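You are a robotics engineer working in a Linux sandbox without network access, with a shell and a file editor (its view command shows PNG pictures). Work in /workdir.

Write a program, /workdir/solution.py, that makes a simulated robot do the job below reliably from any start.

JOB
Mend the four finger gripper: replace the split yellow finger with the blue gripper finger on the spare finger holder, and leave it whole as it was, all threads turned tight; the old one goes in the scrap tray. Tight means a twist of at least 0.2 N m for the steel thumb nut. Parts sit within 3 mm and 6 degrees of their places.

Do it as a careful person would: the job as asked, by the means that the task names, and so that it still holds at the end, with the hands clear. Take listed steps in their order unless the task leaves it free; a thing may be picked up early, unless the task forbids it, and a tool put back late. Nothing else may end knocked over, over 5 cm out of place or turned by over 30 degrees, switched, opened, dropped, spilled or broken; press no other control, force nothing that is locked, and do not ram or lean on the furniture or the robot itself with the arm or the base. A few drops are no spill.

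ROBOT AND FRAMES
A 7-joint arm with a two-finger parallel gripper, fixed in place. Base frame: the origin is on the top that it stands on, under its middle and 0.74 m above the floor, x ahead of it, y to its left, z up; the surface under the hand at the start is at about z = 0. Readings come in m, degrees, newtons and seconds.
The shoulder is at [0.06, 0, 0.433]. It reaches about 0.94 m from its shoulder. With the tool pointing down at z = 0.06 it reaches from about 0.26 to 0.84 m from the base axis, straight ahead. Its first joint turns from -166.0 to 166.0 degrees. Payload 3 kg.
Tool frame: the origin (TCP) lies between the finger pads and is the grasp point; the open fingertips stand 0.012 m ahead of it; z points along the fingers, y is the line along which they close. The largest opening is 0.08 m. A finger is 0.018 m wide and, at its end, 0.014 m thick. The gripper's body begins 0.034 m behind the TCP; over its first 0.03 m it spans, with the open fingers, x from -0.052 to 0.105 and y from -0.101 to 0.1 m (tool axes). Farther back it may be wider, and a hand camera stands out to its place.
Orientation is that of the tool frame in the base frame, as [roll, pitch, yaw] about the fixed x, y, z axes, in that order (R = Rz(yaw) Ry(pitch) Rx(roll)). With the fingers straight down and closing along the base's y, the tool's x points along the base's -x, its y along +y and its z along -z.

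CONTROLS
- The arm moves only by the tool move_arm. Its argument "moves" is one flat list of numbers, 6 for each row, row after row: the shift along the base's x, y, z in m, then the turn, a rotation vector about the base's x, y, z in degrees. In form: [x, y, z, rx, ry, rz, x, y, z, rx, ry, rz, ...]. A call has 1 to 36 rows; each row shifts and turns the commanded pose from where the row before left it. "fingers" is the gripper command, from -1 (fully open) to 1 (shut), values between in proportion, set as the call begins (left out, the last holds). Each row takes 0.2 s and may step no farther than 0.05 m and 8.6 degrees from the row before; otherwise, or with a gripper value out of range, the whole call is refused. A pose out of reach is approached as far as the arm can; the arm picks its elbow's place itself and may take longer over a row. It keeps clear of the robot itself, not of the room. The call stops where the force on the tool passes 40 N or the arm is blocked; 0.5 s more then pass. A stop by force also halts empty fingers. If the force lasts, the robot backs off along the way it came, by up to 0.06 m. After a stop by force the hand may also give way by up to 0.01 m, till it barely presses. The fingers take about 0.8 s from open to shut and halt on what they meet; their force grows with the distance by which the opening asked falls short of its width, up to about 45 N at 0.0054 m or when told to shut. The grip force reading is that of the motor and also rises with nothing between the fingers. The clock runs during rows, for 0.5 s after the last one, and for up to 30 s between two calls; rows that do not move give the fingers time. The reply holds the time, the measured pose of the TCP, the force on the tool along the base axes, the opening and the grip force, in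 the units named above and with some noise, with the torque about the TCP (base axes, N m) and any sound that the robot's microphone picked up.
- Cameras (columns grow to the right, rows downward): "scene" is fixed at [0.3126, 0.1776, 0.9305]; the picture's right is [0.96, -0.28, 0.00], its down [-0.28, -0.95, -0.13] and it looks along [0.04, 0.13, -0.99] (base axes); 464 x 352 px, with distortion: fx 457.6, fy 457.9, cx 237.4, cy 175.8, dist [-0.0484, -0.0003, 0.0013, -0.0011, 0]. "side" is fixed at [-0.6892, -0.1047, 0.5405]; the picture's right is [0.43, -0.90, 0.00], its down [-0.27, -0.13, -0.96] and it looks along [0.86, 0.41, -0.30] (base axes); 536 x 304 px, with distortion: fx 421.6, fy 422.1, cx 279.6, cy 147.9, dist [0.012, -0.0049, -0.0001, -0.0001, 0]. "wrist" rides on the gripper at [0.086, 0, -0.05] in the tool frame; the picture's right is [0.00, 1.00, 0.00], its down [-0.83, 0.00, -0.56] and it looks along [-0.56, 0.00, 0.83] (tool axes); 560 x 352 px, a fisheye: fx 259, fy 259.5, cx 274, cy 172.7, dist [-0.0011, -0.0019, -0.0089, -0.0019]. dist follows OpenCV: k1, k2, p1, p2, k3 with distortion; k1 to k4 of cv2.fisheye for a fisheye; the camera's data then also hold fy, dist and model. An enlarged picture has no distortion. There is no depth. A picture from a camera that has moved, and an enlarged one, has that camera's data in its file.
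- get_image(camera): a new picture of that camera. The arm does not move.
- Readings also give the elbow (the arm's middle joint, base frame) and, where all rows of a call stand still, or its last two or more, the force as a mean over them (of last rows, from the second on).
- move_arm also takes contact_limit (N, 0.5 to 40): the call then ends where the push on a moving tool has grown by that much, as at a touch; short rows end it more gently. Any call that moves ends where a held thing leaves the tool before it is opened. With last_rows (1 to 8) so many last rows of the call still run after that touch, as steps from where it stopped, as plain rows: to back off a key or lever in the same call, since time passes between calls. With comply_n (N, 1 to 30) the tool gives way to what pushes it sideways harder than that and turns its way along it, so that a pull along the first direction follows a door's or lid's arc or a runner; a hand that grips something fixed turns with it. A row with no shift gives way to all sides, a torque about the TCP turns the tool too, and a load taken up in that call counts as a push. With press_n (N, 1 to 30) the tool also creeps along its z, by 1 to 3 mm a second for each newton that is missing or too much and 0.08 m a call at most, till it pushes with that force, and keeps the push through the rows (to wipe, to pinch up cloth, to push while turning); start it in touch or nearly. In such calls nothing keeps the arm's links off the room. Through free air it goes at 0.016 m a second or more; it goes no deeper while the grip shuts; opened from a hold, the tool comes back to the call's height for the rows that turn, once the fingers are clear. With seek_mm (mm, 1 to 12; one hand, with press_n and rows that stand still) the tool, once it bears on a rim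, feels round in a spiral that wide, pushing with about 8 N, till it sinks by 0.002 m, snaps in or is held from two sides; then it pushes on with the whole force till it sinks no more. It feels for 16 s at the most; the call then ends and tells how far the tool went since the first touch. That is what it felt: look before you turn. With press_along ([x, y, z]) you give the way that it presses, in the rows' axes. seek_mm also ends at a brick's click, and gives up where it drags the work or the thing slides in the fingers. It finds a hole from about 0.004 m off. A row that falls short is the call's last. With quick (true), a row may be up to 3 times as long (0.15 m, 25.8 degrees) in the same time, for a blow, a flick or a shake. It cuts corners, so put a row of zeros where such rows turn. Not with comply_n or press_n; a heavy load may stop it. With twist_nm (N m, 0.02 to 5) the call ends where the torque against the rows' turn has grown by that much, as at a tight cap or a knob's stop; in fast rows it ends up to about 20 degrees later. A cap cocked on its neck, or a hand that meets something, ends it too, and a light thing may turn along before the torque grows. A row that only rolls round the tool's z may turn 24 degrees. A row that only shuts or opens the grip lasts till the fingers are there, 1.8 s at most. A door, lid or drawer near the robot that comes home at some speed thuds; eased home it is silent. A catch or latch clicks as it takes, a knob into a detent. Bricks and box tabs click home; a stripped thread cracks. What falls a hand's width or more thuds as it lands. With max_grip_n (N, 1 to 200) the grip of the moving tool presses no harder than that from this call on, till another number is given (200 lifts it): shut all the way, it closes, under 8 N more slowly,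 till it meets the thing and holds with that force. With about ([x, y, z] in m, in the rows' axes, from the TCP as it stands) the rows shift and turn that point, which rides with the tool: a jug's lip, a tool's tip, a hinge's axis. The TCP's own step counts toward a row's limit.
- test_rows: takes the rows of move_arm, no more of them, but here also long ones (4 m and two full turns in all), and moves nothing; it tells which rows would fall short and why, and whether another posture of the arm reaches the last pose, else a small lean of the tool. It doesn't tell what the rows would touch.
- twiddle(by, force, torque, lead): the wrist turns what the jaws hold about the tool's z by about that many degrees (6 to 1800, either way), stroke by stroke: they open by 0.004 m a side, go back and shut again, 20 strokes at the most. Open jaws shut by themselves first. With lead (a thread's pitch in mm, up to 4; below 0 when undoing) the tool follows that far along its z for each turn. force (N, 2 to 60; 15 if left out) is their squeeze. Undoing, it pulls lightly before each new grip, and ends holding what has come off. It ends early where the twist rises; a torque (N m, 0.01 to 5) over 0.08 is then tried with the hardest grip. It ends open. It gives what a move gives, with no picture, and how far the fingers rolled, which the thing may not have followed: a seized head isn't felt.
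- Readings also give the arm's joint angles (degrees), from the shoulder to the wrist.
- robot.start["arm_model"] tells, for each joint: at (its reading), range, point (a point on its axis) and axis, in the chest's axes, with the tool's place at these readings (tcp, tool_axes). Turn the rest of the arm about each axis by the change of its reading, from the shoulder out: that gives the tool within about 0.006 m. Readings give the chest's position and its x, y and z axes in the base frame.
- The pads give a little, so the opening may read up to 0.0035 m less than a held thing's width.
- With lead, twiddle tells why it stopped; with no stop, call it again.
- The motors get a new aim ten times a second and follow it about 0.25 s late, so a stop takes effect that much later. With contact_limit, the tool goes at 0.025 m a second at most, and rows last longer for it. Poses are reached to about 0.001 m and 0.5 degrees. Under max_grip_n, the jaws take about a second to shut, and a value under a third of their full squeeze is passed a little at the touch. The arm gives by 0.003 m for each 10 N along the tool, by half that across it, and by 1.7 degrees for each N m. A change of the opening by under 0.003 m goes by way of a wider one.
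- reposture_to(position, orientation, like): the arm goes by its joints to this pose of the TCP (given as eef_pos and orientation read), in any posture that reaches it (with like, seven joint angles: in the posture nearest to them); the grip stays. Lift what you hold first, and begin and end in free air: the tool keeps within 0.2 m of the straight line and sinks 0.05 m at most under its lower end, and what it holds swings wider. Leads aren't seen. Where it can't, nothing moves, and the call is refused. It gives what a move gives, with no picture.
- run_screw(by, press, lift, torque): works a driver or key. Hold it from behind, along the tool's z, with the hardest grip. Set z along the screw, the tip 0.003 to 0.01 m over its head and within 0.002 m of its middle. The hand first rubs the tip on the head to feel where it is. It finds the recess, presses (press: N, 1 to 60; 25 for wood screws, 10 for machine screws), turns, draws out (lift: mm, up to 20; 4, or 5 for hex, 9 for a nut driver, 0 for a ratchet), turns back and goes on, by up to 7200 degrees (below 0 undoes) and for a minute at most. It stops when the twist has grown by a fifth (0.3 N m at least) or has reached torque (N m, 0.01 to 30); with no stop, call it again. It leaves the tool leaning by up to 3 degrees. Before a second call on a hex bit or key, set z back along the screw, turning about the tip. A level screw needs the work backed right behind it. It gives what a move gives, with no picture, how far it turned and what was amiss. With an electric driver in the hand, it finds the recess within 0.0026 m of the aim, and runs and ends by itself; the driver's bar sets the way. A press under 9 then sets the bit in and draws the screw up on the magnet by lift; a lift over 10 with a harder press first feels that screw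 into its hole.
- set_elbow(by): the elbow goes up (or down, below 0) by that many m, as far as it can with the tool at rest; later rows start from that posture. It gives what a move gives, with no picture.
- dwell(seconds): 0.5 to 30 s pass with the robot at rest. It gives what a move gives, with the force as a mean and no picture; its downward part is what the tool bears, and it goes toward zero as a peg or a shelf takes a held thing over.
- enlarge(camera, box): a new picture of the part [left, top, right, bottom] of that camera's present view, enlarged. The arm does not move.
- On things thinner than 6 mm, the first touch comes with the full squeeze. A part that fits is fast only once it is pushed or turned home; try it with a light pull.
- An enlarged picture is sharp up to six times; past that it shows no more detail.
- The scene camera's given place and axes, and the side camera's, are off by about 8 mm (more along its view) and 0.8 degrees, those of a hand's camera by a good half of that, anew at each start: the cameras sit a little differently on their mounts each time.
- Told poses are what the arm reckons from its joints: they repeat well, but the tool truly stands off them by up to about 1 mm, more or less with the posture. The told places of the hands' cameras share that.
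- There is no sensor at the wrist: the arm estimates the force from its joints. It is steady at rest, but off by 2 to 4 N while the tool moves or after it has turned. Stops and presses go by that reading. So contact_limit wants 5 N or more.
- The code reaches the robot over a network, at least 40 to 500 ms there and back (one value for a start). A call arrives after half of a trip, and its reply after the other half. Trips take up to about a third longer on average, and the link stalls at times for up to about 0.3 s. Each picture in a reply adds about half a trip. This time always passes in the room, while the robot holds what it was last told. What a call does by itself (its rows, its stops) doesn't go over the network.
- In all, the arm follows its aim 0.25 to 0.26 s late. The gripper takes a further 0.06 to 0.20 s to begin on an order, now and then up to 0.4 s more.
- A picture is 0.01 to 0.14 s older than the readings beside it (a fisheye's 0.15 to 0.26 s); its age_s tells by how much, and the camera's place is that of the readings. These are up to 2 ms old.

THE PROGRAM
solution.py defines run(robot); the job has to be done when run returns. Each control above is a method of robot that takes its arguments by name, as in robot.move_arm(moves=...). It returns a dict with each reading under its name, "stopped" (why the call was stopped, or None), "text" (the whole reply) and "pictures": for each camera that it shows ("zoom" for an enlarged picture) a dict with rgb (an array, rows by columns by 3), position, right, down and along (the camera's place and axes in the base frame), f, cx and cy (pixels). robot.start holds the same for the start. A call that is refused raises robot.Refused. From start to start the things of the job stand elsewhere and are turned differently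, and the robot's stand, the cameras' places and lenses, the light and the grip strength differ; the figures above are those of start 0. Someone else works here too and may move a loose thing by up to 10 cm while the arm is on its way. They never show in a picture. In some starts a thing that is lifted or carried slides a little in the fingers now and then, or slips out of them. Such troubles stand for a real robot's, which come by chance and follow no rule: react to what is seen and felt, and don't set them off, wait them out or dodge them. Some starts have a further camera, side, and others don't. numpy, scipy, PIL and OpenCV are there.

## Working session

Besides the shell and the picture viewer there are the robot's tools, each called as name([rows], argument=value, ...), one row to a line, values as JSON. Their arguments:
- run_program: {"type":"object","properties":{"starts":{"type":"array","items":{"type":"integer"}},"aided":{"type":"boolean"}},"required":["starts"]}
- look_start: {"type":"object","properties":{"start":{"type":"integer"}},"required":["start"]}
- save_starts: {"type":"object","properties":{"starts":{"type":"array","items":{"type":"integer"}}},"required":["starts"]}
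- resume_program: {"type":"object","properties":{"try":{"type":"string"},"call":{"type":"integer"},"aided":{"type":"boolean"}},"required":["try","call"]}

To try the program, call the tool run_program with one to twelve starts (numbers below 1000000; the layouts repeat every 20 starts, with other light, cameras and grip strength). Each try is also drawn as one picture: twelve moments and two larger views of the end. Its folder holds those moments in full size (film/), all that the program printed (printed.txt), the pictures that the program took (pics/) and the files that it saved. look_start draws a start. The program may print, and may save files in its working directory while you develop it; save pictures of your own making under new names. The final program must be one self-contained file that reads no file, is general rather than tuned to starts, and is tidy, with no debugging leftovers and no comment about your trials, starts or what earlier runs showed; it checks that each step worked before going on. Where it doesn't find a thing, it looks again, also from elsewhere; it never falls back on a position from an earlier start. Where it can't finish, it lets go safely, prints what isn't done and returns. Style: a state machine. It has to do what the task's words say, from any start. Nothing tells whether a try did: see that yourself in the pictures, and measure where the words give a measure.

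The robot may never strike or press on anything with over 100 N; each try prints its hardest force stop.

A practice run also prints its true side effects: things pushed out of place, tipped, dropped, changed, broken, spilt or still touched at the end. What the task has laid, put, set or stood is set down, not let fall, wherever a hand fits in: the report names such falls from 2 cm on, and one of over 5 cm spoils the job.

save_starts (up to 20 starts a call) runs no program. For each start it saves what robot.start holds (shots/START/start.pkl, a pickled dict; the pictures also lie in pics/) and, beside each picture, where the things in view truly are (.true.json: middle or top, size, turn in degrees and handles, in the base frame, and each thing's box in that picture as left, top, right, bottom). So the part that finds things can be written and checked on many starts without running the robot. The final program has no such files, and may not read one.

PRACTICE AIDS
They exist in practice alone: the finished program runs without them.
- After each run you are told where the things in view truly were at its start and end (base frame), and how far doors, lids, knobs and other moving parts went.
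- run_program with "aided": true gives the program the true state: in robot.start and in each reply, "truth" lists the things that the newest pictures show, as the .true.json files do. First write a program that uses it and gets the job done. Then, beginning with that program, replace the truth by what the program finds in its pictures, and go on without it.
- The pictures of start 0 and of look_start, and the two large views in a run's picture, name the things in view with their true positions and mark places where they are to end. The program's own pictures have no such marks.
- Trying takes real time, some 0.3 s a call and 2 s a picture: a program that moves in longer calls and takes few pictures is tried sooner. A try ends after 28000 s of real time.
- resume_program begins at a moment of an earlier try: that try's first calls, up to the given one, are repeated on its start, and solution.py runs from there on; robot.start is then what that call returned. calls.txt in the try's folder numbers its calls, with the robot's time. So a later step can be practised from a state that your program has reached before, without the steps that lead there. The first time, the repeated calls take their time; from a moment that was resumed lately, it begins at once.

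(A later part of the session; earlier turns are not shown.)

```bash
cd /workdir && cat src/40_vision.py src/45_finding.py
```

```text
# ---------------------------------------------------------------- pictures

class View:
    """A picture with its camera's pose, and with `screens`: things that ride in front of the camera."""

    def __init__(self, picture, frame=None, screens=()):
        self.rgb = np.asarray(picture["rgb"])
        self.size = np.array(self.rgb.shape[1::-1])
        if frame is None:
            frame = pose(picture["position"])
            frame[:3, :3] = Rotation.from_matrix(np.array([picture[axis] for axis in ("right", "down", "along")]).T).as_matrix()
        self.frame, self.screens = frame, list(screens)
        self.focal = np.array([picture["f"], picture.get("fy", picture["f"])])
        self.centre = np.array([picture["cx"], picture["cy"]])
        self.fisheye = picture.get("model") == "fisheye"
        self.lens = np.array(picture.get("dist", np.zeros(5)), float)
        self.blurs = {}

    def relative_to(self, origin):
        view, back = copy.copy(self), inverse(origin)
        view.frame, view.screens = back @ self.frame, [(shape, back @ place) for shape, place in self.screens]
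        return view

    @property
    def eye(self):
        return self.frame[:3, 3]

    def spread(self, angle):
        """Distance from the picture's centre, in focal lengths, at this angle off the camera's axis."""
        if self.fisheye:
            return angle * np.polyval([*self.lens[::-1], 1], angle ** 2)
        return np.tan(angle) * np.polyval([*self.lens[1::-1], 1], np.tan(angle) ** 2)

    def project(self, points):
        x, y, z = np.moveaxis((points - self.eye) @ self.frame[:3, :3], -1, 0)
        radius = np.hypot(x, y) + 1e-12
        length = self.spread(np.minimum(np.arctan2(radius, z), 1.4 if self.fisheye else 1.1))
        return np.stack([x, y], -1) * (length / radius)[..., None] * self.focal + self.centre

    def ray(self, pixel):
        offset = (pixel - self.centre) / self.focal
        angles = np.linspace(0, 1.1, 500)
        angle = np.interp(np.linalg.norm(offset), self.spread(angles), angles)
        return self.frame[:3, :3] @ np.r_[np.sin(angle) * unit(offset), np.cos(angle)]

    def spot(self, pixel, z):
        """The point at height z that the pixel shows."""
        ray = self.ray(pixel)
        return self.eye + ray * (z - self.eye[2]) / min(ray[2], -0.05)

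    def scale(self, point):
        """Pixels to a metre at this point."""
        return np.linalg.norm(np.diff(self.project(point + np.outer([0, 0.001], self.frame[:3, 0])), axis=0)) / 0.001

    def paint(self, things, grow=0):
        """Mask of the pixels that the things cover."""
        mask = np.zeros(self.size[::-1], np.uint8)
        for shape, place in things:
            pixels = np.rint(8 * self.project(apply(place, shape.vertices))).astype(np.int32)
            for corners in np.split(pixels, np.cumsum([len(corners) for corners in shape.corners])[:-1]):
                cv2.fillConvexPoly(mask, cv2.convexHull(corners), 1, cv2.LINE_8, 3)
        return grown(mask, grow)

    @cached_property
    def shades(self):
        """For each pixel: the logarithms of red over green and of blue over green."""
        red, green, blue = cv2.split(np.log(cv2.GaussianBlur(self.rgb.astype(np.float32), (0, 0), 0.8) + 6))
        return np.dstack([red - green, blue - green])

    def shows(self, pixels, border=3):
        inside = ((pixels > border) & (pixels < self.size - 1 - border)).all(-1)
        if self.fisheye:
            inside &= np.linalg.norm(pixels - self.centre, axis=-1) < self.focal[0]
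        return inside

    def hidden(self, points, screens, slack):
        hidden = np.zeros(len(points), bool)
        for shape, place in screens:
            back = inverse(place)
            hidden |= shape.hides(apply(back, points), apply(back, self.eye), slack)
        return hidden

    def blurred(self, sigma):
        key = round(2 * np.log2(max(sigma, 0.7)))
        if key not in self.blurs:
            self.blurs[key] = cv2.GaussianBlur(np.sqrt(self.rgb.astype(np.float32) + 10), (0, 0), 2 ** (key / 2))
        return self.blurs[key]


def grown(mask, pixels):
    return cv2.dilate(mask.astype(np.uint8), np.ones((2 * int(pixels) + 1,) * 2, np.uint8)) > 0


def sample(image, pixels):
    grid = pixels.reshape(len(pixels), -1, 2).astype(np.float32)
    values = cv2.remap(image, grid, None, cv2.INTER_LINEAR, borderMode=cv2.BORDER_REPLICATE)
    return values.reshape(pixels.shape[:-1] + image.shape[2:])


def visible_edges(view, things, screens):
    """Points on the edges and outlines of the things that the view shows, with their directions."""
    points, tangents = [], []
    for shape, place in things:
        flanks, normals = apply(place, shape.flanks[:, :3]), shape.flanks[:, 3:] @ place[:3, :3].T
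        rays = unit(flanks - view.eye)
        grazing = np.abs((rays * normals).sum(1)) < 0.06 * np.linalg.norm(np.cross(rays, place[:3, 2]), axis=1)
        points += [apply(place, shape.edges), flanks[grazing]]
        tangents += [shape.tangents @ place[:3, :3].T, unit(np.cross(rays, normals)[grazing])]
    points, tangents = np.vstack(points), np.vstack(tangents)
    keep = view.shows(view.project(points)) & (np.abs((unit(points - view.eye) * tangents).sum(1)) < 0.95)
    points, tangents = points[keep], tangents[keep]
    keep = ~view.hidden(points, things, -0.0005) & ~view.hidden(points, screens, -0.0003) & ~view.hidden(points, view.screens, 0.001)
    return points[keep], tangents[keep]


OFFSETS = np.linspace(-1, 1, 41)


def edge_profiles(view, things, screens, origin, reach):
    """For each edge point, the contrast found across it within `reach`, and how the point answers to
    a shift and turn of the things (6 columns) and of the camera (6 columns)."""
    points, tangents = visible_edges(view, things, screens)
    if len(points) < 2:
        return np.zeros((0, len(OFFSETS))), np.zeros((0, 12)), np.zeros(0)
    across = unit(np.cross(tangents, points - view.eye))
    pixels = view.project(points)
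    lengthwise = unit(view.project(points + 1e-4 * tangents) - pixels)
    normal = lengthwise[:, ::-1] * (1, -1)
    scale = ((view.project(points + 1e-4 * across) - pixels) * normal).sum(1) / 1e-4
    blur = max(0.7, np.median(np.abs(scale)) * reach / 20)
    line = pixels[:, None] + (scale * reach)[:, None, None] * OFFSETS[:, None] * normal[:, None]
    image, step, side = view.blurred(blur), blur * normal[:, None], 2 * blur * lengthwise[:, None]
    change = sum(sample(image, line + k * side + step) - sample(image, line + k * side - step) for k in (-1, 0, 1)) / 3
    drift = (sample(image, line + side / 2) - sample(image, line - side / 2))
    contrast = np.maximum(np.linalg.norm(change, axis=2) - np.linalg.norm(drift, axis=2), 0) * view.shows(line)
    axes = view.frame[:3, :3]
    answer = np.hstack([across, np.cross(points - origin, across), -across @ axes, -np.cross(points - view.eye, across) @ axes])
    answer[:, [3, 4, 5, 9, 10, 11]] *= np.pi / 180
    return contrast, answer, 1 / np.abs(scale)


def best_shift(contrast, answer, reach):
    """The change, in units of its likely size, that lays the most edge points on edges."""
    strength = np.pad(contrast / (contrast + 1.0), ((0, 0), (1, 1)))
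    rows, random = np.arange(len(strength)), np.random.default_rng(0)
    tries = np.vstack([np.zeros(answer.shape[1]), random.uniform(-1, 1, (2500, answer.shape[1]))])
    for spread in (0.2, 0.1, 0.05, 0.02):
        columns = np.clip(np.rint((tries @ answer.T / reach + 1) * (len(OFFSETS) - 1) / 2) + 1, 0, len(OFFSETS) + 1)
        score = strength[rows, columns.astype(int)].mean(1) * (1 - 0.03 * (tries ** 2).sum(1))
        best = tries[np.argsort(-score)[:20]]
        tries = np.vstack([best, np.repeat(best, 30, 0) + spread * random.normal(size=(600, answer.shape[1]))])
    return best[0]


def nearest_edges(contrast, reach):
    """How far from each point the likeliest edge lies, and how clear it is."""
    peaks = (contrast[:, 1:-1] > contrast[:, :-2]) & (contrast[:, 1:-1] >= contrast[:, 2:])
    clear = peaks * contrast[:, 1:-1] / (contrast[:, 1:-1] + 0.4)
    column = np.argmax(clear * np.exp(-2 * OFFSETS[1:-1] ** 2), 1)
    rows = np.arange(len(contrast))
    before, at, after = (contrast[rows, column + k] for k in (0, 1, 2))
    between_samples = np.clip((after - before) / (2 * (2 * at - before - after) + 1e-9), -0.5, 0.5)
    return reach * (OFFSETS[column + 1] + between_samples * (OFFSETS[1] - OFFSETS[0])), clear[rows, column]


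def fit(parts, place, views, doubt, screens=(), camera_doubt=(0, 0)):
    """Pose at which the edges of the parts (shapes with poses relative to `place`) match the views.

    `doubt` tells how far `place` may be off along and about the base axes (m, degrees); with
    `camera_doubt` the camera's mount is corrected too. Also gives the share of the edges that was found.
    """
    doubt = np.r_[doubt, np.repeat(camera_doubt, 3)]
    free, total = doubt > 0, np.zeros(np.count_nonzero(doubt))
    reach, searched = None, 0
    for remaining in range(7, -1, -1):
        things = [(shape, place @ offset) for shape, offset in parts]

        def measure(distance):
            found = [edge_profiles(view, things, screens, place[:3, 3], distance) for view in views]
            contrast, answer, pixel = (np.concatenate(column) for column in zip(*found))
            return contrast, answer[:, free] * doubt[free], pixel

        if reach is None:
            _, answer, pixel = measure(0.002)
            if len(answer) < 12:
                return place, 0.0
            finest = max(0.0007, 2.5 * np.median(pixel))
            reach = first = max(finest, 1.2 * np.percentile(np.linalg.norm(answer, axis=1), 90))
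        contrast, answer, pixel = measure(reach)
        if len(answer) < 12:
            return place, 0.0
        distance, clear = nearest_edges(contrast, reach)
        noise = np.hypot(0.00015, 0.6 * pixel)
        if remaining == 0:
            return place, float(np.mean((clear > 0.45) & (np.abs(distance) < 2 * noise)))
        if searched < 2 and reach > 1.5 * finest:
            change = best_shift(contrast, answer * reach / first, reach) * reach / first
            searched += 1
        else:
            change = np.zeros(len(total))
            for _ in range(6):
                weight = clear ** 2 / (noise ** 2 + (distance - answer @ change) ** 2) / 4
                normal = (answer.T * weight) @ answer + np.eye(len(total))
                change = np.linalg.solve(normal, (answer.T * weight) @ distance - total)
        total += change
        step = np.zeros(12)
        step[free] = change * doubt[free]
        place = pose(place[:3, 3] + step[:3], step[3:6]) @ pose(-place[:3, 3]) @ place
        for view in views:
            view.frame = view.frame @ pose(step[6:9], step[9:])
        reach = max(finest, reach / 2.5)


def reconcile(parts, place, views):
    """Pose of the parts, which stand on the table, on which all views agree once their camera's mount is corrected."""
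    rows, sides, turns = [np.diag([0.05, 0.05, 3, 0.1, 0.1, 0.05])], [np.zeros(6)], []
    for view in views:
        fits = [fit(parts, pose(depth * view.frame[:3, 2]) @ place, [view], (0.012, 0.012, 0.01, 0, 0, 4)) for depth in (-0.01, 0.01)]
        seen, support = max(fits, key=lambda found: found[1])
        shift, turn = difference(place, seen)
        rows.append(support ** 3 * np.hstack([np.eye(3), -view.frame[:3, :3]]))
        sides.append(support ** 3 * shift)
        turns.append(turn[2])
    shift = np.linalg.lstsq(np.vstack(rows), np.concatenate(sides), rcond=None)[0]
    place = at_height(pose(shift[:3]) @ spun(place, np.median(turns)), 0)
    for view in views:
        view.frame = view.frame @ pose(shift[3:])
    for doubt, camera_doubt in (((0.002, 0.002, 0.001, 0, 0, 1), (0.003, 0.8)), ((0.001, 0.001, 0.001, 0, 0, 0.5), (0.001, 0.3))):
        place = fit(parts, place, views, doubt, camera_doubt=camera_doubt)[0]
    return place


# ---------------------------------------------------------------- finding things by colour

def greenish_shade(view):
    """A first guess at the table's shade in this view."""
    shades = view.shades.reshape(-1, 2)
    return np.median(shades[np.argsort(shades[:, 0] + 0.3 * shades[:, 1])[:len(shades) // 4]], 0)


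def colours(view, table):
    """Masks of the colours in the view, told by how they differ from the table's shade."""
    red, blue = np.moveaxis(view.shades - table, -1, 0)
    green, light = np.hypot(red, blue) < 0.08, view.rgb[..., 1]
    masks = {"table": green & (light > 0.35 * np.percentile(np.r_[light[green], 0], 85)), "blue": (blue - red > 0.2) & (blue > 0.12),
             "red": (red > 0.6) & (red + 2 * blue > 0), "yellow": (red > 0.25) & (red - blue > 0.62) & (red + 2 * blue <= 0)}
    return {**masks, "plain": ~np.any(list(masks.values()), 0)}


def highlights(view, width):
    """Mask of the patches, narrower than `width` pixels, that are lighter than what is around them."""
    grey = cv2.GaussianBlur(view.rgb.mean(2).astype(np.float32), (0, 0), 0.8)
    return grey > 1.3 * cv2.morphologyEx(grey, cv2.MORPH_OPEN, np.ones((int(width) | 1,) * 2, np.uint8)) + 8


def blobs(mask, least):
    """Middles and areas of the mask's patches, the largest first."""
    _, _, stats, middles = cv2.connectedComponentsWithStats(mask.astype(np.uint8))
    areas = stats[1:, cv2.CC_STAT_AREA]
    return [(middles[1 + i], areas[i]) for i in np.argsort(-areas) if areas[i] >= least]


def slot_pose(slot):
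    return yawed(90 * np.sign(slot[1]), (*slot, POCKET_Z))


def find_gripper(view):
    """Score (up to 1), rough pose and split finger's slot for the best match of the whole gripper in the view."""
    masks = {name: cv2.GaussianBlur(mask.astype(np.float32), (0, 0), 1.0) for name, mask in colours(view, greenish_shade(view)).items()}
    stem = np.array([(x, y, z) for x, y in circle(0.005, count=3) for z in np.linspace(0.025, 0.09, 5)])
    tabs = level(np.array(list(product((-0.095, -0.085, -0.05, 0.05, 0.085, 0.095), (-0.011, 0.011)))), 0.08)
    around = level(np.array([*product((-0.095, 0.095), (-0.045, 0.045)), (-0.125, 0), (0.125, 0)]), 0.08)
    random, best = np.random.default_rng(0), (0.0, None, None)
    for (pixel, _), split in product(blobs(masks["yellow"] > 0.5, 8)[:12], [slot for slot in SLOTS if slot[1] > 0]):
        samples = [(apply(slot_pose(slot), stem), "yellow" if slot == split else "blue") for slot in SLOTS]
        samples += [(tabs, "plain"), (around, "table")]
        tries = np.c_[random.normal(view.spot(pixel, 0.125)[:2], 0.012, (1500, 2)), random.uniform(-np.pi, np.pi, 1500)]
        for spread in (0.004, 0.002, 0.001, 0):
            cos, sin, shares = np.cos(tries[:, 2:]), np.sin(tries[:, 2:]), []
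            for points, colour in samples:
                x, y, z = (points - (*split, 0)).T
                placed = np.stack([tries[:, :1] + cos * x - sin * y, tries[:, 1:2] + sin * x + cos * y, z + 0 * cos], -1)
                pixels = view.project(placed)
                shares.append((sample(masks[colour], pixels) * view.shows(pixels)).mean(1))
            score = np.mean(np.sqrt(shares), 0) ** 2
            x, y, yaw = tries[np.argmax(score)]
            tries = np.repeat(tries[np.argsort(-score)[:20]], 25, 0) + random.normal(size=(500, 3)) * spread * (1, 1, 25)
        if score.max() > best[0]:
            best = (score.max(), yawed(np.degrees(yaw), (x, y, 0)) @ pose((-split[0], -split[1], 0)), split)
    return best


def coloured(shape, place):
    """What shows the thing's own colour. Of a steel nut that is only the top: its flanks mirror the table."""
    if shape is NUT:
        place = raised(np.diag([1, 1, 0, 1]) @ place, apply(place, shape.vertices)[:, 2].max() - 0.001)
    return [(shape, place)]


class Match:
    """Tells how well a shape's outline fits the patch of its colour in a view; `skip` masks what can't be judged."""

    def __init__(self, view, shape, colour, skip):
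        self.view, self.shape, self.colour, self.judged = view, shape, colour, ~skip

    def __call__(self, place):
        inside = self.view.paint([(self.shape, place)])
        rim = grown(inside, max(2, 0.004 * self.view.scale(place[:3, 3]))) & ~inside & self.judged
        if self.shape is NUT:
            inside = self.view.paint(coloured(self.shape, place))
        seen = inside & self.judged
        if seen.sum() < max(6, 0.15 * inside.sum()):
            return 0.24
        return self.colour[seen].mean() - self.colour[rim].sum() / (rim.sum() + 1)


def climb(score, place, stride, swing):
    """Shifts and spins the place for as long as its score grows."""
    best = score(place)
    for size in (1.0, 1.0, 0.5, 0.5, 0.25):
        for step in [*np.eye(3), *-np.eye(3)] if swing else [*np.eye(3)[:2], *-np.eye(3)[:2]]:
            trial = pose((*(size * stride * step[:2]), 0)) @ spun(place, size * swing * step[2])
            if (value := score(trial)) > best:
                best, place = value, trial
    return best, place


class TableMap:
    """Where bare table has been seen around the gripper, in the gripper's frame."""

    CELL, HALF = 0.005, 120

    def __init__(self, base):
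        self.base = base
        steps = np.arange(-self.HALF, self.HALF + 1) * self.CELL
        self.points = apply(base, np.dstack([*np.meshgrid(steps, steps), np.zeros((len(steps),) * 2)]))
        self.votes = np.zeros(self.points.shape[:2])

    def add(self, view, table):
        pixels = view.project(self.points)
        self.votes += sample(table.astype(np.float32), pixels) * view.shows(pixels)

    def block(self, point):
        self.votes[np.linalg.norm(self.points[..., :2] - point[:2], axis=2) < 0.025] = -3

    def bare(self):
        bare = ndimage.binary_opening(ndimage.binary_closing(self.votes > 0.8), iterations=2)
        patches = ndimage.label(bare)[0]
        near = patches[self.HALF - 30:self.HALF + 30, self.HALF - 30:self.HALF + 30]
        return patches == np.bincount(near[near > 0], minlength=2).argmax()

    def top(self, view):
        """Mask of the table's top in the view, with the small things on it but without its very edge."""
        beyond = ndimage.distance_transform_edt(~np.pad(self.bare(), 20)) > 16
        inner = (ndimage.distance_transform_edt(~beyond) > 19)[20:-20, 20:-20].astype(np.uint8)
        outlines = cv2.findContours(inner, cv2.RETR_EXTERNAL, cv2.CHAIN_APPROX_NONE)[0]
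        outlines = [view.project(self.points[cells[:, 0, 1], cells[:, 0, 0]]).astype(np.int32) for cells in outlines]
        return cv2.fillPoly(np.zeros(view.size[::-1], np.uint8), outlines, 1) > 0

    def room(self, points):
        """Distance from each point to the nearest place not known as bare table."""
        distance = ndimage.distance_transform_edt(np.pad(self.bare()[1:-1, 1:-1], 1)) * self.CELL
        cells = np.clip(np.rint(apply(inverse(self.base), points)[..., :2] / self.CELL).astype(int) + self.HALF, 0, 2 * self.HALF)
        return distance[cells[..., 1], cells[..., 0]]

    def leaflet(self):
        """Pose of the leaflet's foot: the straight border of the table on that long side of the gripper where it is nearer."""
        bare, columns, borders = self.bare(), np.arange(self.HALF - 36, self.HALF + 37), []
        for side in (-1, 1):
            strip = bare[self.HALF::side, columns]
            depth = (len(strip) - np.argmax(strip[::-1], 0)) * self.CELL * strip.any(0)
            x = (columns - self.HALF) * self.CELL
            lines = np.array(list(product(np.arange(-0.3, 0.3, 0.01), np.arange(0.07, 0.6, 0.003))))
            slope, middle = lines[np.argmax(np.exp(-((lines[:, :1] * x + lines[:, 1:] - depth) / 0.006) ** 2).sum(1))]
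            borders.append((middle, yawed(np.degrees(np.arctan(side * slope)) + 90 * (side + 1), (0, side * middle, 0))))
        return self.base @ min(borders, key=HEAD)[1]
```

```bash
cd /workdir && cat src/50_parts.py src/55_arm.py src/60_pilot.py
```

```text
# ---------------------------------------------------------------- the parts

@dataclass(frozen=True, eq=False)
class Kind:
    shape: Shape
    colour: str
    rests: tuple            # ways in which it can lie, each with the turn about the vertical after which it looks the same
    holds: tuple = ()       # where to grip it: point, closing direction (None if round), width, cost
    entry: float = 0.0      # height over its seat at which it has to find its way in
    lean: float = 17.0      # of the hand that carries it
    rise: float = 0.0       # of the grasp point over the hold, for a grip with the jaws' tips
    squeeze: float = 30.0


ON_SIDE, OVERTURNED = pose(turn=(0, 90, 0)), pose(turn=(0, 180, 0))
FINGER_RESTS = ((SAME, 360), *((pose(turn=(0, 94, 0)) @ yawed(roll), 360) for roll in (0, 90, 180, 270)))
FINGER_HOLDS = (((-0.001, 0, 0.079), (1, 0, 0), 0.015, 0.0), ((-0.002, 0, 0.079), (0, 1, 0), 0.018, 1.0))
BLUE_FINGER = Kind(FINGER, "blue", FINGER_RESTS, FINGER_HOLDS, 0.006, lean=10.0)
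YELLOW_FINGER = Kind(FINGER, "yellow", FINGER_RESTS, FINGER_HOLDS, 0.006, lean=10.0)
RETAINER = Kind(PLATE, "plain", ((SAME, 180),), tuple(((x, 0, 0), (0, 1, 0), 0.034, 0.0) for x in (-0.064, 0.064)),
                0.092, lean=7.0, squeeze=200.0)
RED_SPACER = Kind(SPACER, "red", ((SAME, 0), (ON_SIDE, 180)), (((0, 0, 0), None, 0.02, 0.0),), 0.023, lean=17.0, rise=0.0095)
THUMB_NUT = Kind(NUT, "plain", ((SAME, 0), (ON_SIDE, 360), (OVERTURNED, 0)), (((0, 0, 0.002), None, 0.0256, 0.0),), 0.013,
                 lean=14.0, rise=0.008, squeeze=200.0)
SCRAP_TRAY = Kind(TRAY, "red", ((SAME, 180),))


@dataclass(eq=False)
class Part:
    name: str
    kind: Kind
    layer: int = 0              # parts of a higher layer hold those of a lower one down
    seat: np.ndarray = None     # its place on the gripper
    place: np.ndarray = None    # where it was last known to be
    lost: bool = False          # it is not there any more, or, if held, it sits in the jaws in an unknown way
    threaded: bool = False
    tight: bool = False
    tries: int = 0

    @property
    def shape(self):
        return self.kind.shape

    @property
    def round(self):
        return self.kind.rests[0][1] == 0

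    @property
    def mounted(self):
        """On the gripper, at its seat or on the way to it."""
        if self.place is None or self.seat is None:
            return False
        return apart(self.place, self.seat) < 0.015 and self.place[2, 3] > self.seat[2, 3] - 0.005 and tilt_of(self.place) < 35

    @property
    def seated(self):
        shift, turn = difference(self.seat, self.place)
        return np.abs(shift).max() < 0.0025 and tilt_of(self.place) < 5 and (self.round or abs(turn[2]) < 5)


# ---------------------------------------------------------------- the robot

class Arm:
    """The robot's controls with its latest readings. `aim` is the pose that it was last told."""

    def __init__(self, robot):
        self.robot = robot
        self.note(robot.start)
        self.aim = self.tool
        self.wrist_picture = robot.start["pictures"]["wrist"]
        self.mount = inverse(self.tool) @ View(self.wrist_picture).frame
        self.steady = True

    def note(self, reply):
        self.tool = pose(reply["eef_pos"])
        self.tool[:3, :3] = Rotation.from_euler("xyz", reply["orientation"], degrees=True).as_matrix()
        self.joints, self.opening = np.array(reply["joint angles"], float), reply["opening"]
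        self.force, self.torque = np.array(reply["wrist_force"]), np.array(reply["ft_torque"])
        self.steady = False

    def move(self, *poses, stride=0.025, swing=8.51, wait=0, **options):
        """Goes through the poses after `wait` rows at rest. True if a limit among the options ended the move."""
        rows = [np.zeros(6)] * wait
        for step in along([self.aim, *poses], stride, swing):
            shift, turn = difference(self.aim, step)
            shift, turn = shift.round(4), turn.round(1)
            self.aim = pose(self.aim[:3, 3] + shift, turn) @ pose(-self.aim[:3, 3]) @ self.aim
            rows.append(np.r_[shift, turn])
        for first in range(0, len(rows), 36):
            reply = self.robot.move_arm(moves=np.ravel(rows[first:first + 36]).tolist(), **options)
            self.note(reply)
            if stop := reply["stopped"]:
                self.aim = self.tool
                if "left the tool" in stop:
                    raise Slipped("the part slipped out of the jaws")
                if "asked" not in stop:
                    raise Trouble(stop)
                return True
        return False

    def follow(self, way):
        """Goes along a way through free air."""
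        self.aim = self.tool
        self.move(*way, way[-1])
        shift, turn = difference(self.tool, way[-1])
        if np.linalg.norm(shift) > 0.006 or np.linalg.norm(turn) > 3:
            self.aim = self.tool
            raise Trouble("the arm fell short of its aim")

    def trim(self):
        """Takes half of the arm's present error off its next moves."""
        shift, turn = difference(self.aim, self.tool)
        self.aim = pose(self.aim[:3, 3] + shift / 2, turn / 2) @ pose(-self.aim[:3, 3]) @ self.aim

    def feel(self, z, stride, limit=6.0):
        """Goes straight up or down to height z. False if something stays in the way."""
        for _ in range(5):
            before = self.tool[2, 3]
            if not self.move(at_height(self.aim, z), stride=stride, contact_limit=limit):
                return abs(self.tool[2, 3] - z) < 0.0012
            if abs(self.tool[2, 3] - before) < 0.001:
                break
            stride = min(stride, 0.001)
        return False

    def spread(self, opening):
        self.move(wait=1, fingers=float(np.clip(1 - opening / 0.04, -1, 1)))

    def shut(self, squeeze):
        self.move(wait=1, fingers=1.0, max_grip_n=squeeze)
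        self.move(wait=3)

    def reposture(self, goal, joints):
        orientation = Rotation.from_matrix(goal[:3, :3]).as_euler("xyz", degrees=True)
        try:
            reply = self.robot.reposture_to(position=goal[:3, 3].tolist(), orientation=orientation.tolist(), like=joints.tolist())
        except self.robot.Refused:
            return False
        self.note(reply)
        self.aim = self.tool
        if reply["stopped"]:
            raise (Slipped if "left the tool" in reply["stopped"] else Trouble)(reply["stopped"])
        return True

    def look(self, points=None, margin=0.0):
        """The wrist camera's view; if points are given, enlarged to show just them and a margin."""
        if not self.steady:
            self.note(self.robot.dwell(seconds=0.5))
            self.steady = True
        frame, screens = self.tool @ self.mount, jaws(self.tool, self.opening)
        if points is not None:
            wide = View(self.wrist_picture, frame)
            pixels = wide.project(points)
            half = max(40, int(np.ptp(pixels, axis=0).max() / 2 + margin * wide.scale(points.mean(0))))
            if half < 150:
                middle = np.clip((pixels.min(0) + pixels.max(0)).astype(int) // 2, half, wide.size - half)
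                reply = self.robot.enlarge(camera="wrist", box=np.r_[middle - half, middle + half].tolist())
                return View(reply["pictures"]["zoom"], frame, screens)
        return View(self.robot.get_image(camera="wrist")["pictures"]["wrist"], frame, screens)

    def facing(self, point, yaw, lean, distance):
        """The tool's pose at which the wrist camera faces the point from this distance."""
        tool = hand_pose((0, 0, 0), yaw, lean)
        return pose(point - apply(tool @ self.mount, (0, 0, distance))) @ tool


# ---------------------------------------------------------------- finding ways

SHOULDER = np.array([0.06, 0.0])
POST = np.array([-0.17, 0.175])
HIGH = 0.34       # the hand is above everything on the bench
LOW = 0.115       # the hand and its load are above any loose part
DROOP = 0.25      # slope by which a held part may sag in the jaws
EASE = 6.0        # degrees that a joint keeps from its limits


def arc(start, goal, spin):
    """Poses from start to goal that go round the robot, turning by a further `spin` degrees."""
    ends = [complex(*(end[:2, 3] - SHOULDER)) for end in (start, goal)]
    shift, turn = difference(start, goal)
    count = int(max(np.linalg.norm(shift) / 0.018, np.linalg.norm(turn + spin * UP) / 6)) + 1
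    steps = []
    for share in np.arange(count + 1) / count:
        point = ends[0] * (ends[1] / ends[0]) ** share
        step = yawed(spin * share) @ pose(turn=turn * share) @ start
        step[:3, 3] = (*(SHOULDER + (point.real, point.imag)), start[2, 3] + shift[2] * share)
        steps.append(step)
    return steps


class Pilot:
    """Knows what stands on the bench, and takes the hand from place to place clear of it."""

    def __init__(self, arm, start):
        self.arm, self.model = arm, Kinematics(start)
        self.fixtures, self.parts = [(STAND, SAME)], []
        self.leaflet = None
        self.held, self.grasp = None, None      # the part in the jaws and its pose in the tool frame

    def things(self, *but):
        known = [part for part in self.parts if (part.mounted or not part.lost) and part is not self.held and part not in but]
        return self.fixtures + [(part.shape, part.place) for part in known]

    def missing(self):
        return [part for part in self.parts if part.lost and part is not self.held]

    def gap(self, points, *but):
        """Distance from the points to the nearest thing, up to 3 cm."""
        things = self.things(*but) + ([] if self.leaflet is None else [(LEAFLET, self.leaflet)])
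        return min(shape.gap(apply(inverse(place), points)) for shape, place in things)

    def hand(self, tool, opening):
        """Points on the palm and on the jaws."""
        return apply(tool, PALM.cloud(0.007)), np.vstack([apply(place, JAW.cloud(0.004)) for _, place in jaws(tool, opening)])

    def tightness(self, tool, opening, *but):
        """From 0 to 1, how tight the room is for the hand to come straight down to this pose; None if there is none."""
        palm, tips = self.hand(tool, opening)
        least = palm[:, 2].min()
        if tips[:, 2].min() < 0.0005:
            return None
        for rise in (0, 0.015, 0.03, 0.05, 0.07, 0.09, 0.12):
            least = min(least, self.gap(palm + rise * UP, *but))
            if least < (0.0002 if self.held else 0.0015) or self.gap(tips + (rise + 0.002) * UP, *but) < 0.002:
                return None
        return max(0.0, 1 - least / 0.02) ** 2

    def is_free(self, tool, load, *but):
        """Whether the hand may pass here with its load, a part and its pose in the tool frame."""
        points = self.hand(tool, self.arm.opening + 0.02)
        if load:
            cloud = apply(tool @ load[1], load[0].shape.cloud(0.005))
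            slope = 0.8 if load[0].lost else DROOP
            points += (cloud - slope * np.linalg.norm(cloud[:, :2] - tool[:2, 3], axis=1, keepdims=True) * UP,)
            but += (load[0],)
        points = np.vstack(points)
        return points[:, 2].min() > (HIGH - 0.045 if self.leaflet is None else LOW) and self.gap(points, *but) > 0.011

    @property
    def load(self):
        return self.held and (self.held, self.grasp)

    def route(self, start, goal, load, spin=0):
        """The lowest free way: straight up or down, across, and straight to the goal."""
        for z in np.arange(min(start[2, 3], goal[2, 3]), HIGH + 0.1, 0.012):
            steps = arc(at_height(start, z), at_height(goal, z), spin)
            if all(self.is_free(step, load) for step in steps[len(steps) // 2:] + steps[:len(steps) // 2]):
                return [steps[0], *steps, steps[-1], goal]
        raise Trouble("there is no free way")

    def link_room(self, joints):
        """The room that elbow, forearm and wrist have, on the scale of EASE."""
        balls = self.model.links(joints)
        gaps = [balls[..., 2] - 0.03, np.linalg.norm(balls[..., :2] - POST, axis=2) - 0.025]
        if self.leaflet is not None:
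            _, y, z = np.moveaxis(apply(inverse(self.leaflet), balls), -1, 0)
            gaps += [y + 0.19, 0.84 * y + 0.54 * z]
        for shape, place in self.things():
            if shape in (FINGER, STAND):
                local = apply(inverse(place), balls)
                gaps.append(np.linalg.norm(local - np.clip(local, *shape.extent), axis=2))
        return 400 * (np.min(gaps, (0, 2)) - LINK)

    def ease(self, joints, poses):
        """For each posture, how well it keeps from limits, sudden swings and things while the tool follows the poses."""
        ease = np.full(len(joints), 99.0)
        for step in along(poses, 0.02, 6.5):
            if not (ease > 0).any():
                break
            moved, reached = self.model.solve(joints, step, 3)
            ease = np.minimum.reduce([ease, self.model.margin(moved), np.where(reached, 99, -99),
                                      25 - np.abs(moved - joints).max(1), self.link_room(moved)])
            joints = moved
        return ease

    def direct_way(self, goal, onward):
        """A way to the goal, from which the arm can go on through `onward`, without a change of posture."""
        tool, joints = self.arm.tool, self.arm.joints[None]
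        turn, needed = difference(tool, goal)[1][2], np.clip(self.ease(joints, [tool, tool])[0] - 1, 0, EASE)
        for spin in (0, -360 * np.sign(turn))[:1 + (abs(turn) > 60)]:
            way = self.route(tool, goal, self.load, spin)
            if self.ease(joints, [tool, *way, *onward])[0] > needed:
                return way
        return None

    def can_swing(self, start, end, sag=0.0):
        """Whether arm and hand stay free as the joints go straight from start to end, also if the hand sags."""
        line = np.linspace(start, end, int(np.abs(end - start).max() / 6) + 12)
        room, tools = self.link_room(line), self.model.forward(line[1:-1])[0]
        return room.min() > min(0, room[0] - 1) and all(self.is_free(raised(tool, -sag), self.load) for tool in tools)

    def risen(self, joints):
        """How far the hand can easily go straight up from this posture while it is among things, and the posture then."""
        tool, best = self.model.tool_at(joints), (0.0, joints)
        for rise in np.arange(0.01, min(0.055, HIGH - 0.1 - tool[2, 3]), 0.01):
            if self.ease(joints[None], [tool, raised(tool, rise)])[0] < EASE / 2:
                break
            best = rise, self.model.solve(joints[None], raised(tool, rise), 5)[0][0]
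        return best

    def lifted(self, joints):
        """A posture near this one, and freely reached from it, that has the hand high up. None if there is none."""
        here = self.model.tool_at(joints)[:3, 3]
        if here[2] > HIGH - 0.02:
            return joints
        tries = np.random.default_rng(0).normal(joints, (8, 25, 8, 15, 8, 20, 1), (3000, 7))
        tries = tries[(self.model.margin(tries) > EASE) & (self.link_room(tries) > EASE)]
        early, end = (self.model.forward(joints + share * (tries - joints))[0][:, :3, 3] - here for share in (0.3, 1.0))
        order = np.argsort(8 * np.linalg.norm(early[:, :2], axis=1) + np.linalg.norm(end, axis=1) + 0.001 * np.linalg.norm(tries - joints, axis=1))
        return next((high for high in tries[order][here[2] + end[order, 2] > HIGH - 0.015][:30] if self.can_swing(joints, high)), None)

    def postures_for(self, goal, onward):
        """Postures at the goal from which the arm can go on through `onward`, the best first."""
        postures = self.model.postures(goal)
        ease = self.ease(postures, [goal, goal, *onward])
        order = np.argsort(0.01 * np.abs(postures - self.arm.joints).max(1) + 0.05 * np.abs(postures[:, 2]) - np.minimum(ease, 18))
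        return postures[order][ease[order] > EASE]

    def swing_to(self, joints):
        """Takes the joints straight to this posture, in steps too short for a detour. False if one is refused."""
        widest = np.abs(joints - self.arm.joints).max()
        steps = np.linspace(self.arm.joints, joints, int(widest / 15) + 2)[1:]
        return widest < 5 or all(self.arm.reposture(self.model.tool_at(step), step) for step in steps)

    def change_posture(self, goal, onward):
        """Goes to the goal by the joints, over two high postures, into one that suits `onward`. False if there is none."""
        arm = self.arm
        for joints in self.postures_for(goal, onward)[:20]:
            if not self.is_free(arm.tool, self.load):
                arm.follow(self.route(arm.tool, arm.tool, self.load)[:1])
            (rise, start), (_, end) = self.risen(arm.joints), self.risen(joints)
            top, over = self.lifted(start), self.lifted(end)
            if top is not None and over is not None and self.can_swing(top, over, 0.04):
                arm.follow([raised(arm.tool, rise)])
                if all(map(self.swing_to, (top, over, end))):
                    arm.follow([at_height(goal, arm.tool[2, 3]), goal])
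                    return True
        return False

    def go(self, choices):
        """Goes to the first of the choices (cost, goal, onward poses, ...) that the arm can manage, and returns that choice.

        A change of posture counts as a further cost.
        """
        tries = [(choice[0] + extra, extra, choice) for choice in choices for extra in (0.0, 1.2)]
        for _, reposture, choice in sorted(tries, key=HEAD):
            if reposture:
                if self.change_posture(*choice[1:3]):
                    return choice
            elif way := self.direct_way(*choice[1:3]):
                self.arm.follow(way)
                return choice
        raise Trouble("the arm has no way to get there")

    def go_to_see(self, point, distance, leans, earlier=(), thing=None):
        """Takes the camera to where it has a clear view of the point, from another side than in the earlier views."""
        choices = []
        target = point + 0.012 * np.vstack([np.eye(3), -np.eye(3)[:2]])
        present = heading(self.arm.tool[:3, 0])
        for turn, lean in product((0, 35, -35, 70, -70, 105, -105, 140, -140, 180), leans):
            for further in np.arange(0, 0.3, 0.025):
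                tool = self.arm.facing(point, present + turn, lean, distance + further)
                if self.is_free(tool, self.load):
                    view = View(self.arm.wrist_picture, tool @ self.arm.mount)
                    screens = self.things(thing) + ([(self.held.shape, tool @ self.grasp)] if self.held else [])
                    likeness = max([unit(point - view.eye) @ unit(point - other.eye) for other in earlier], default=0)
                    cost = 2 * view.hidden(target, screens, 0).mean() + 8 * max(0, likeness - 0.8) + abs(turn) / 200 + 5 * further
                    choices.append((cost, tool, ()))
                    break
        self.go(choices)
```

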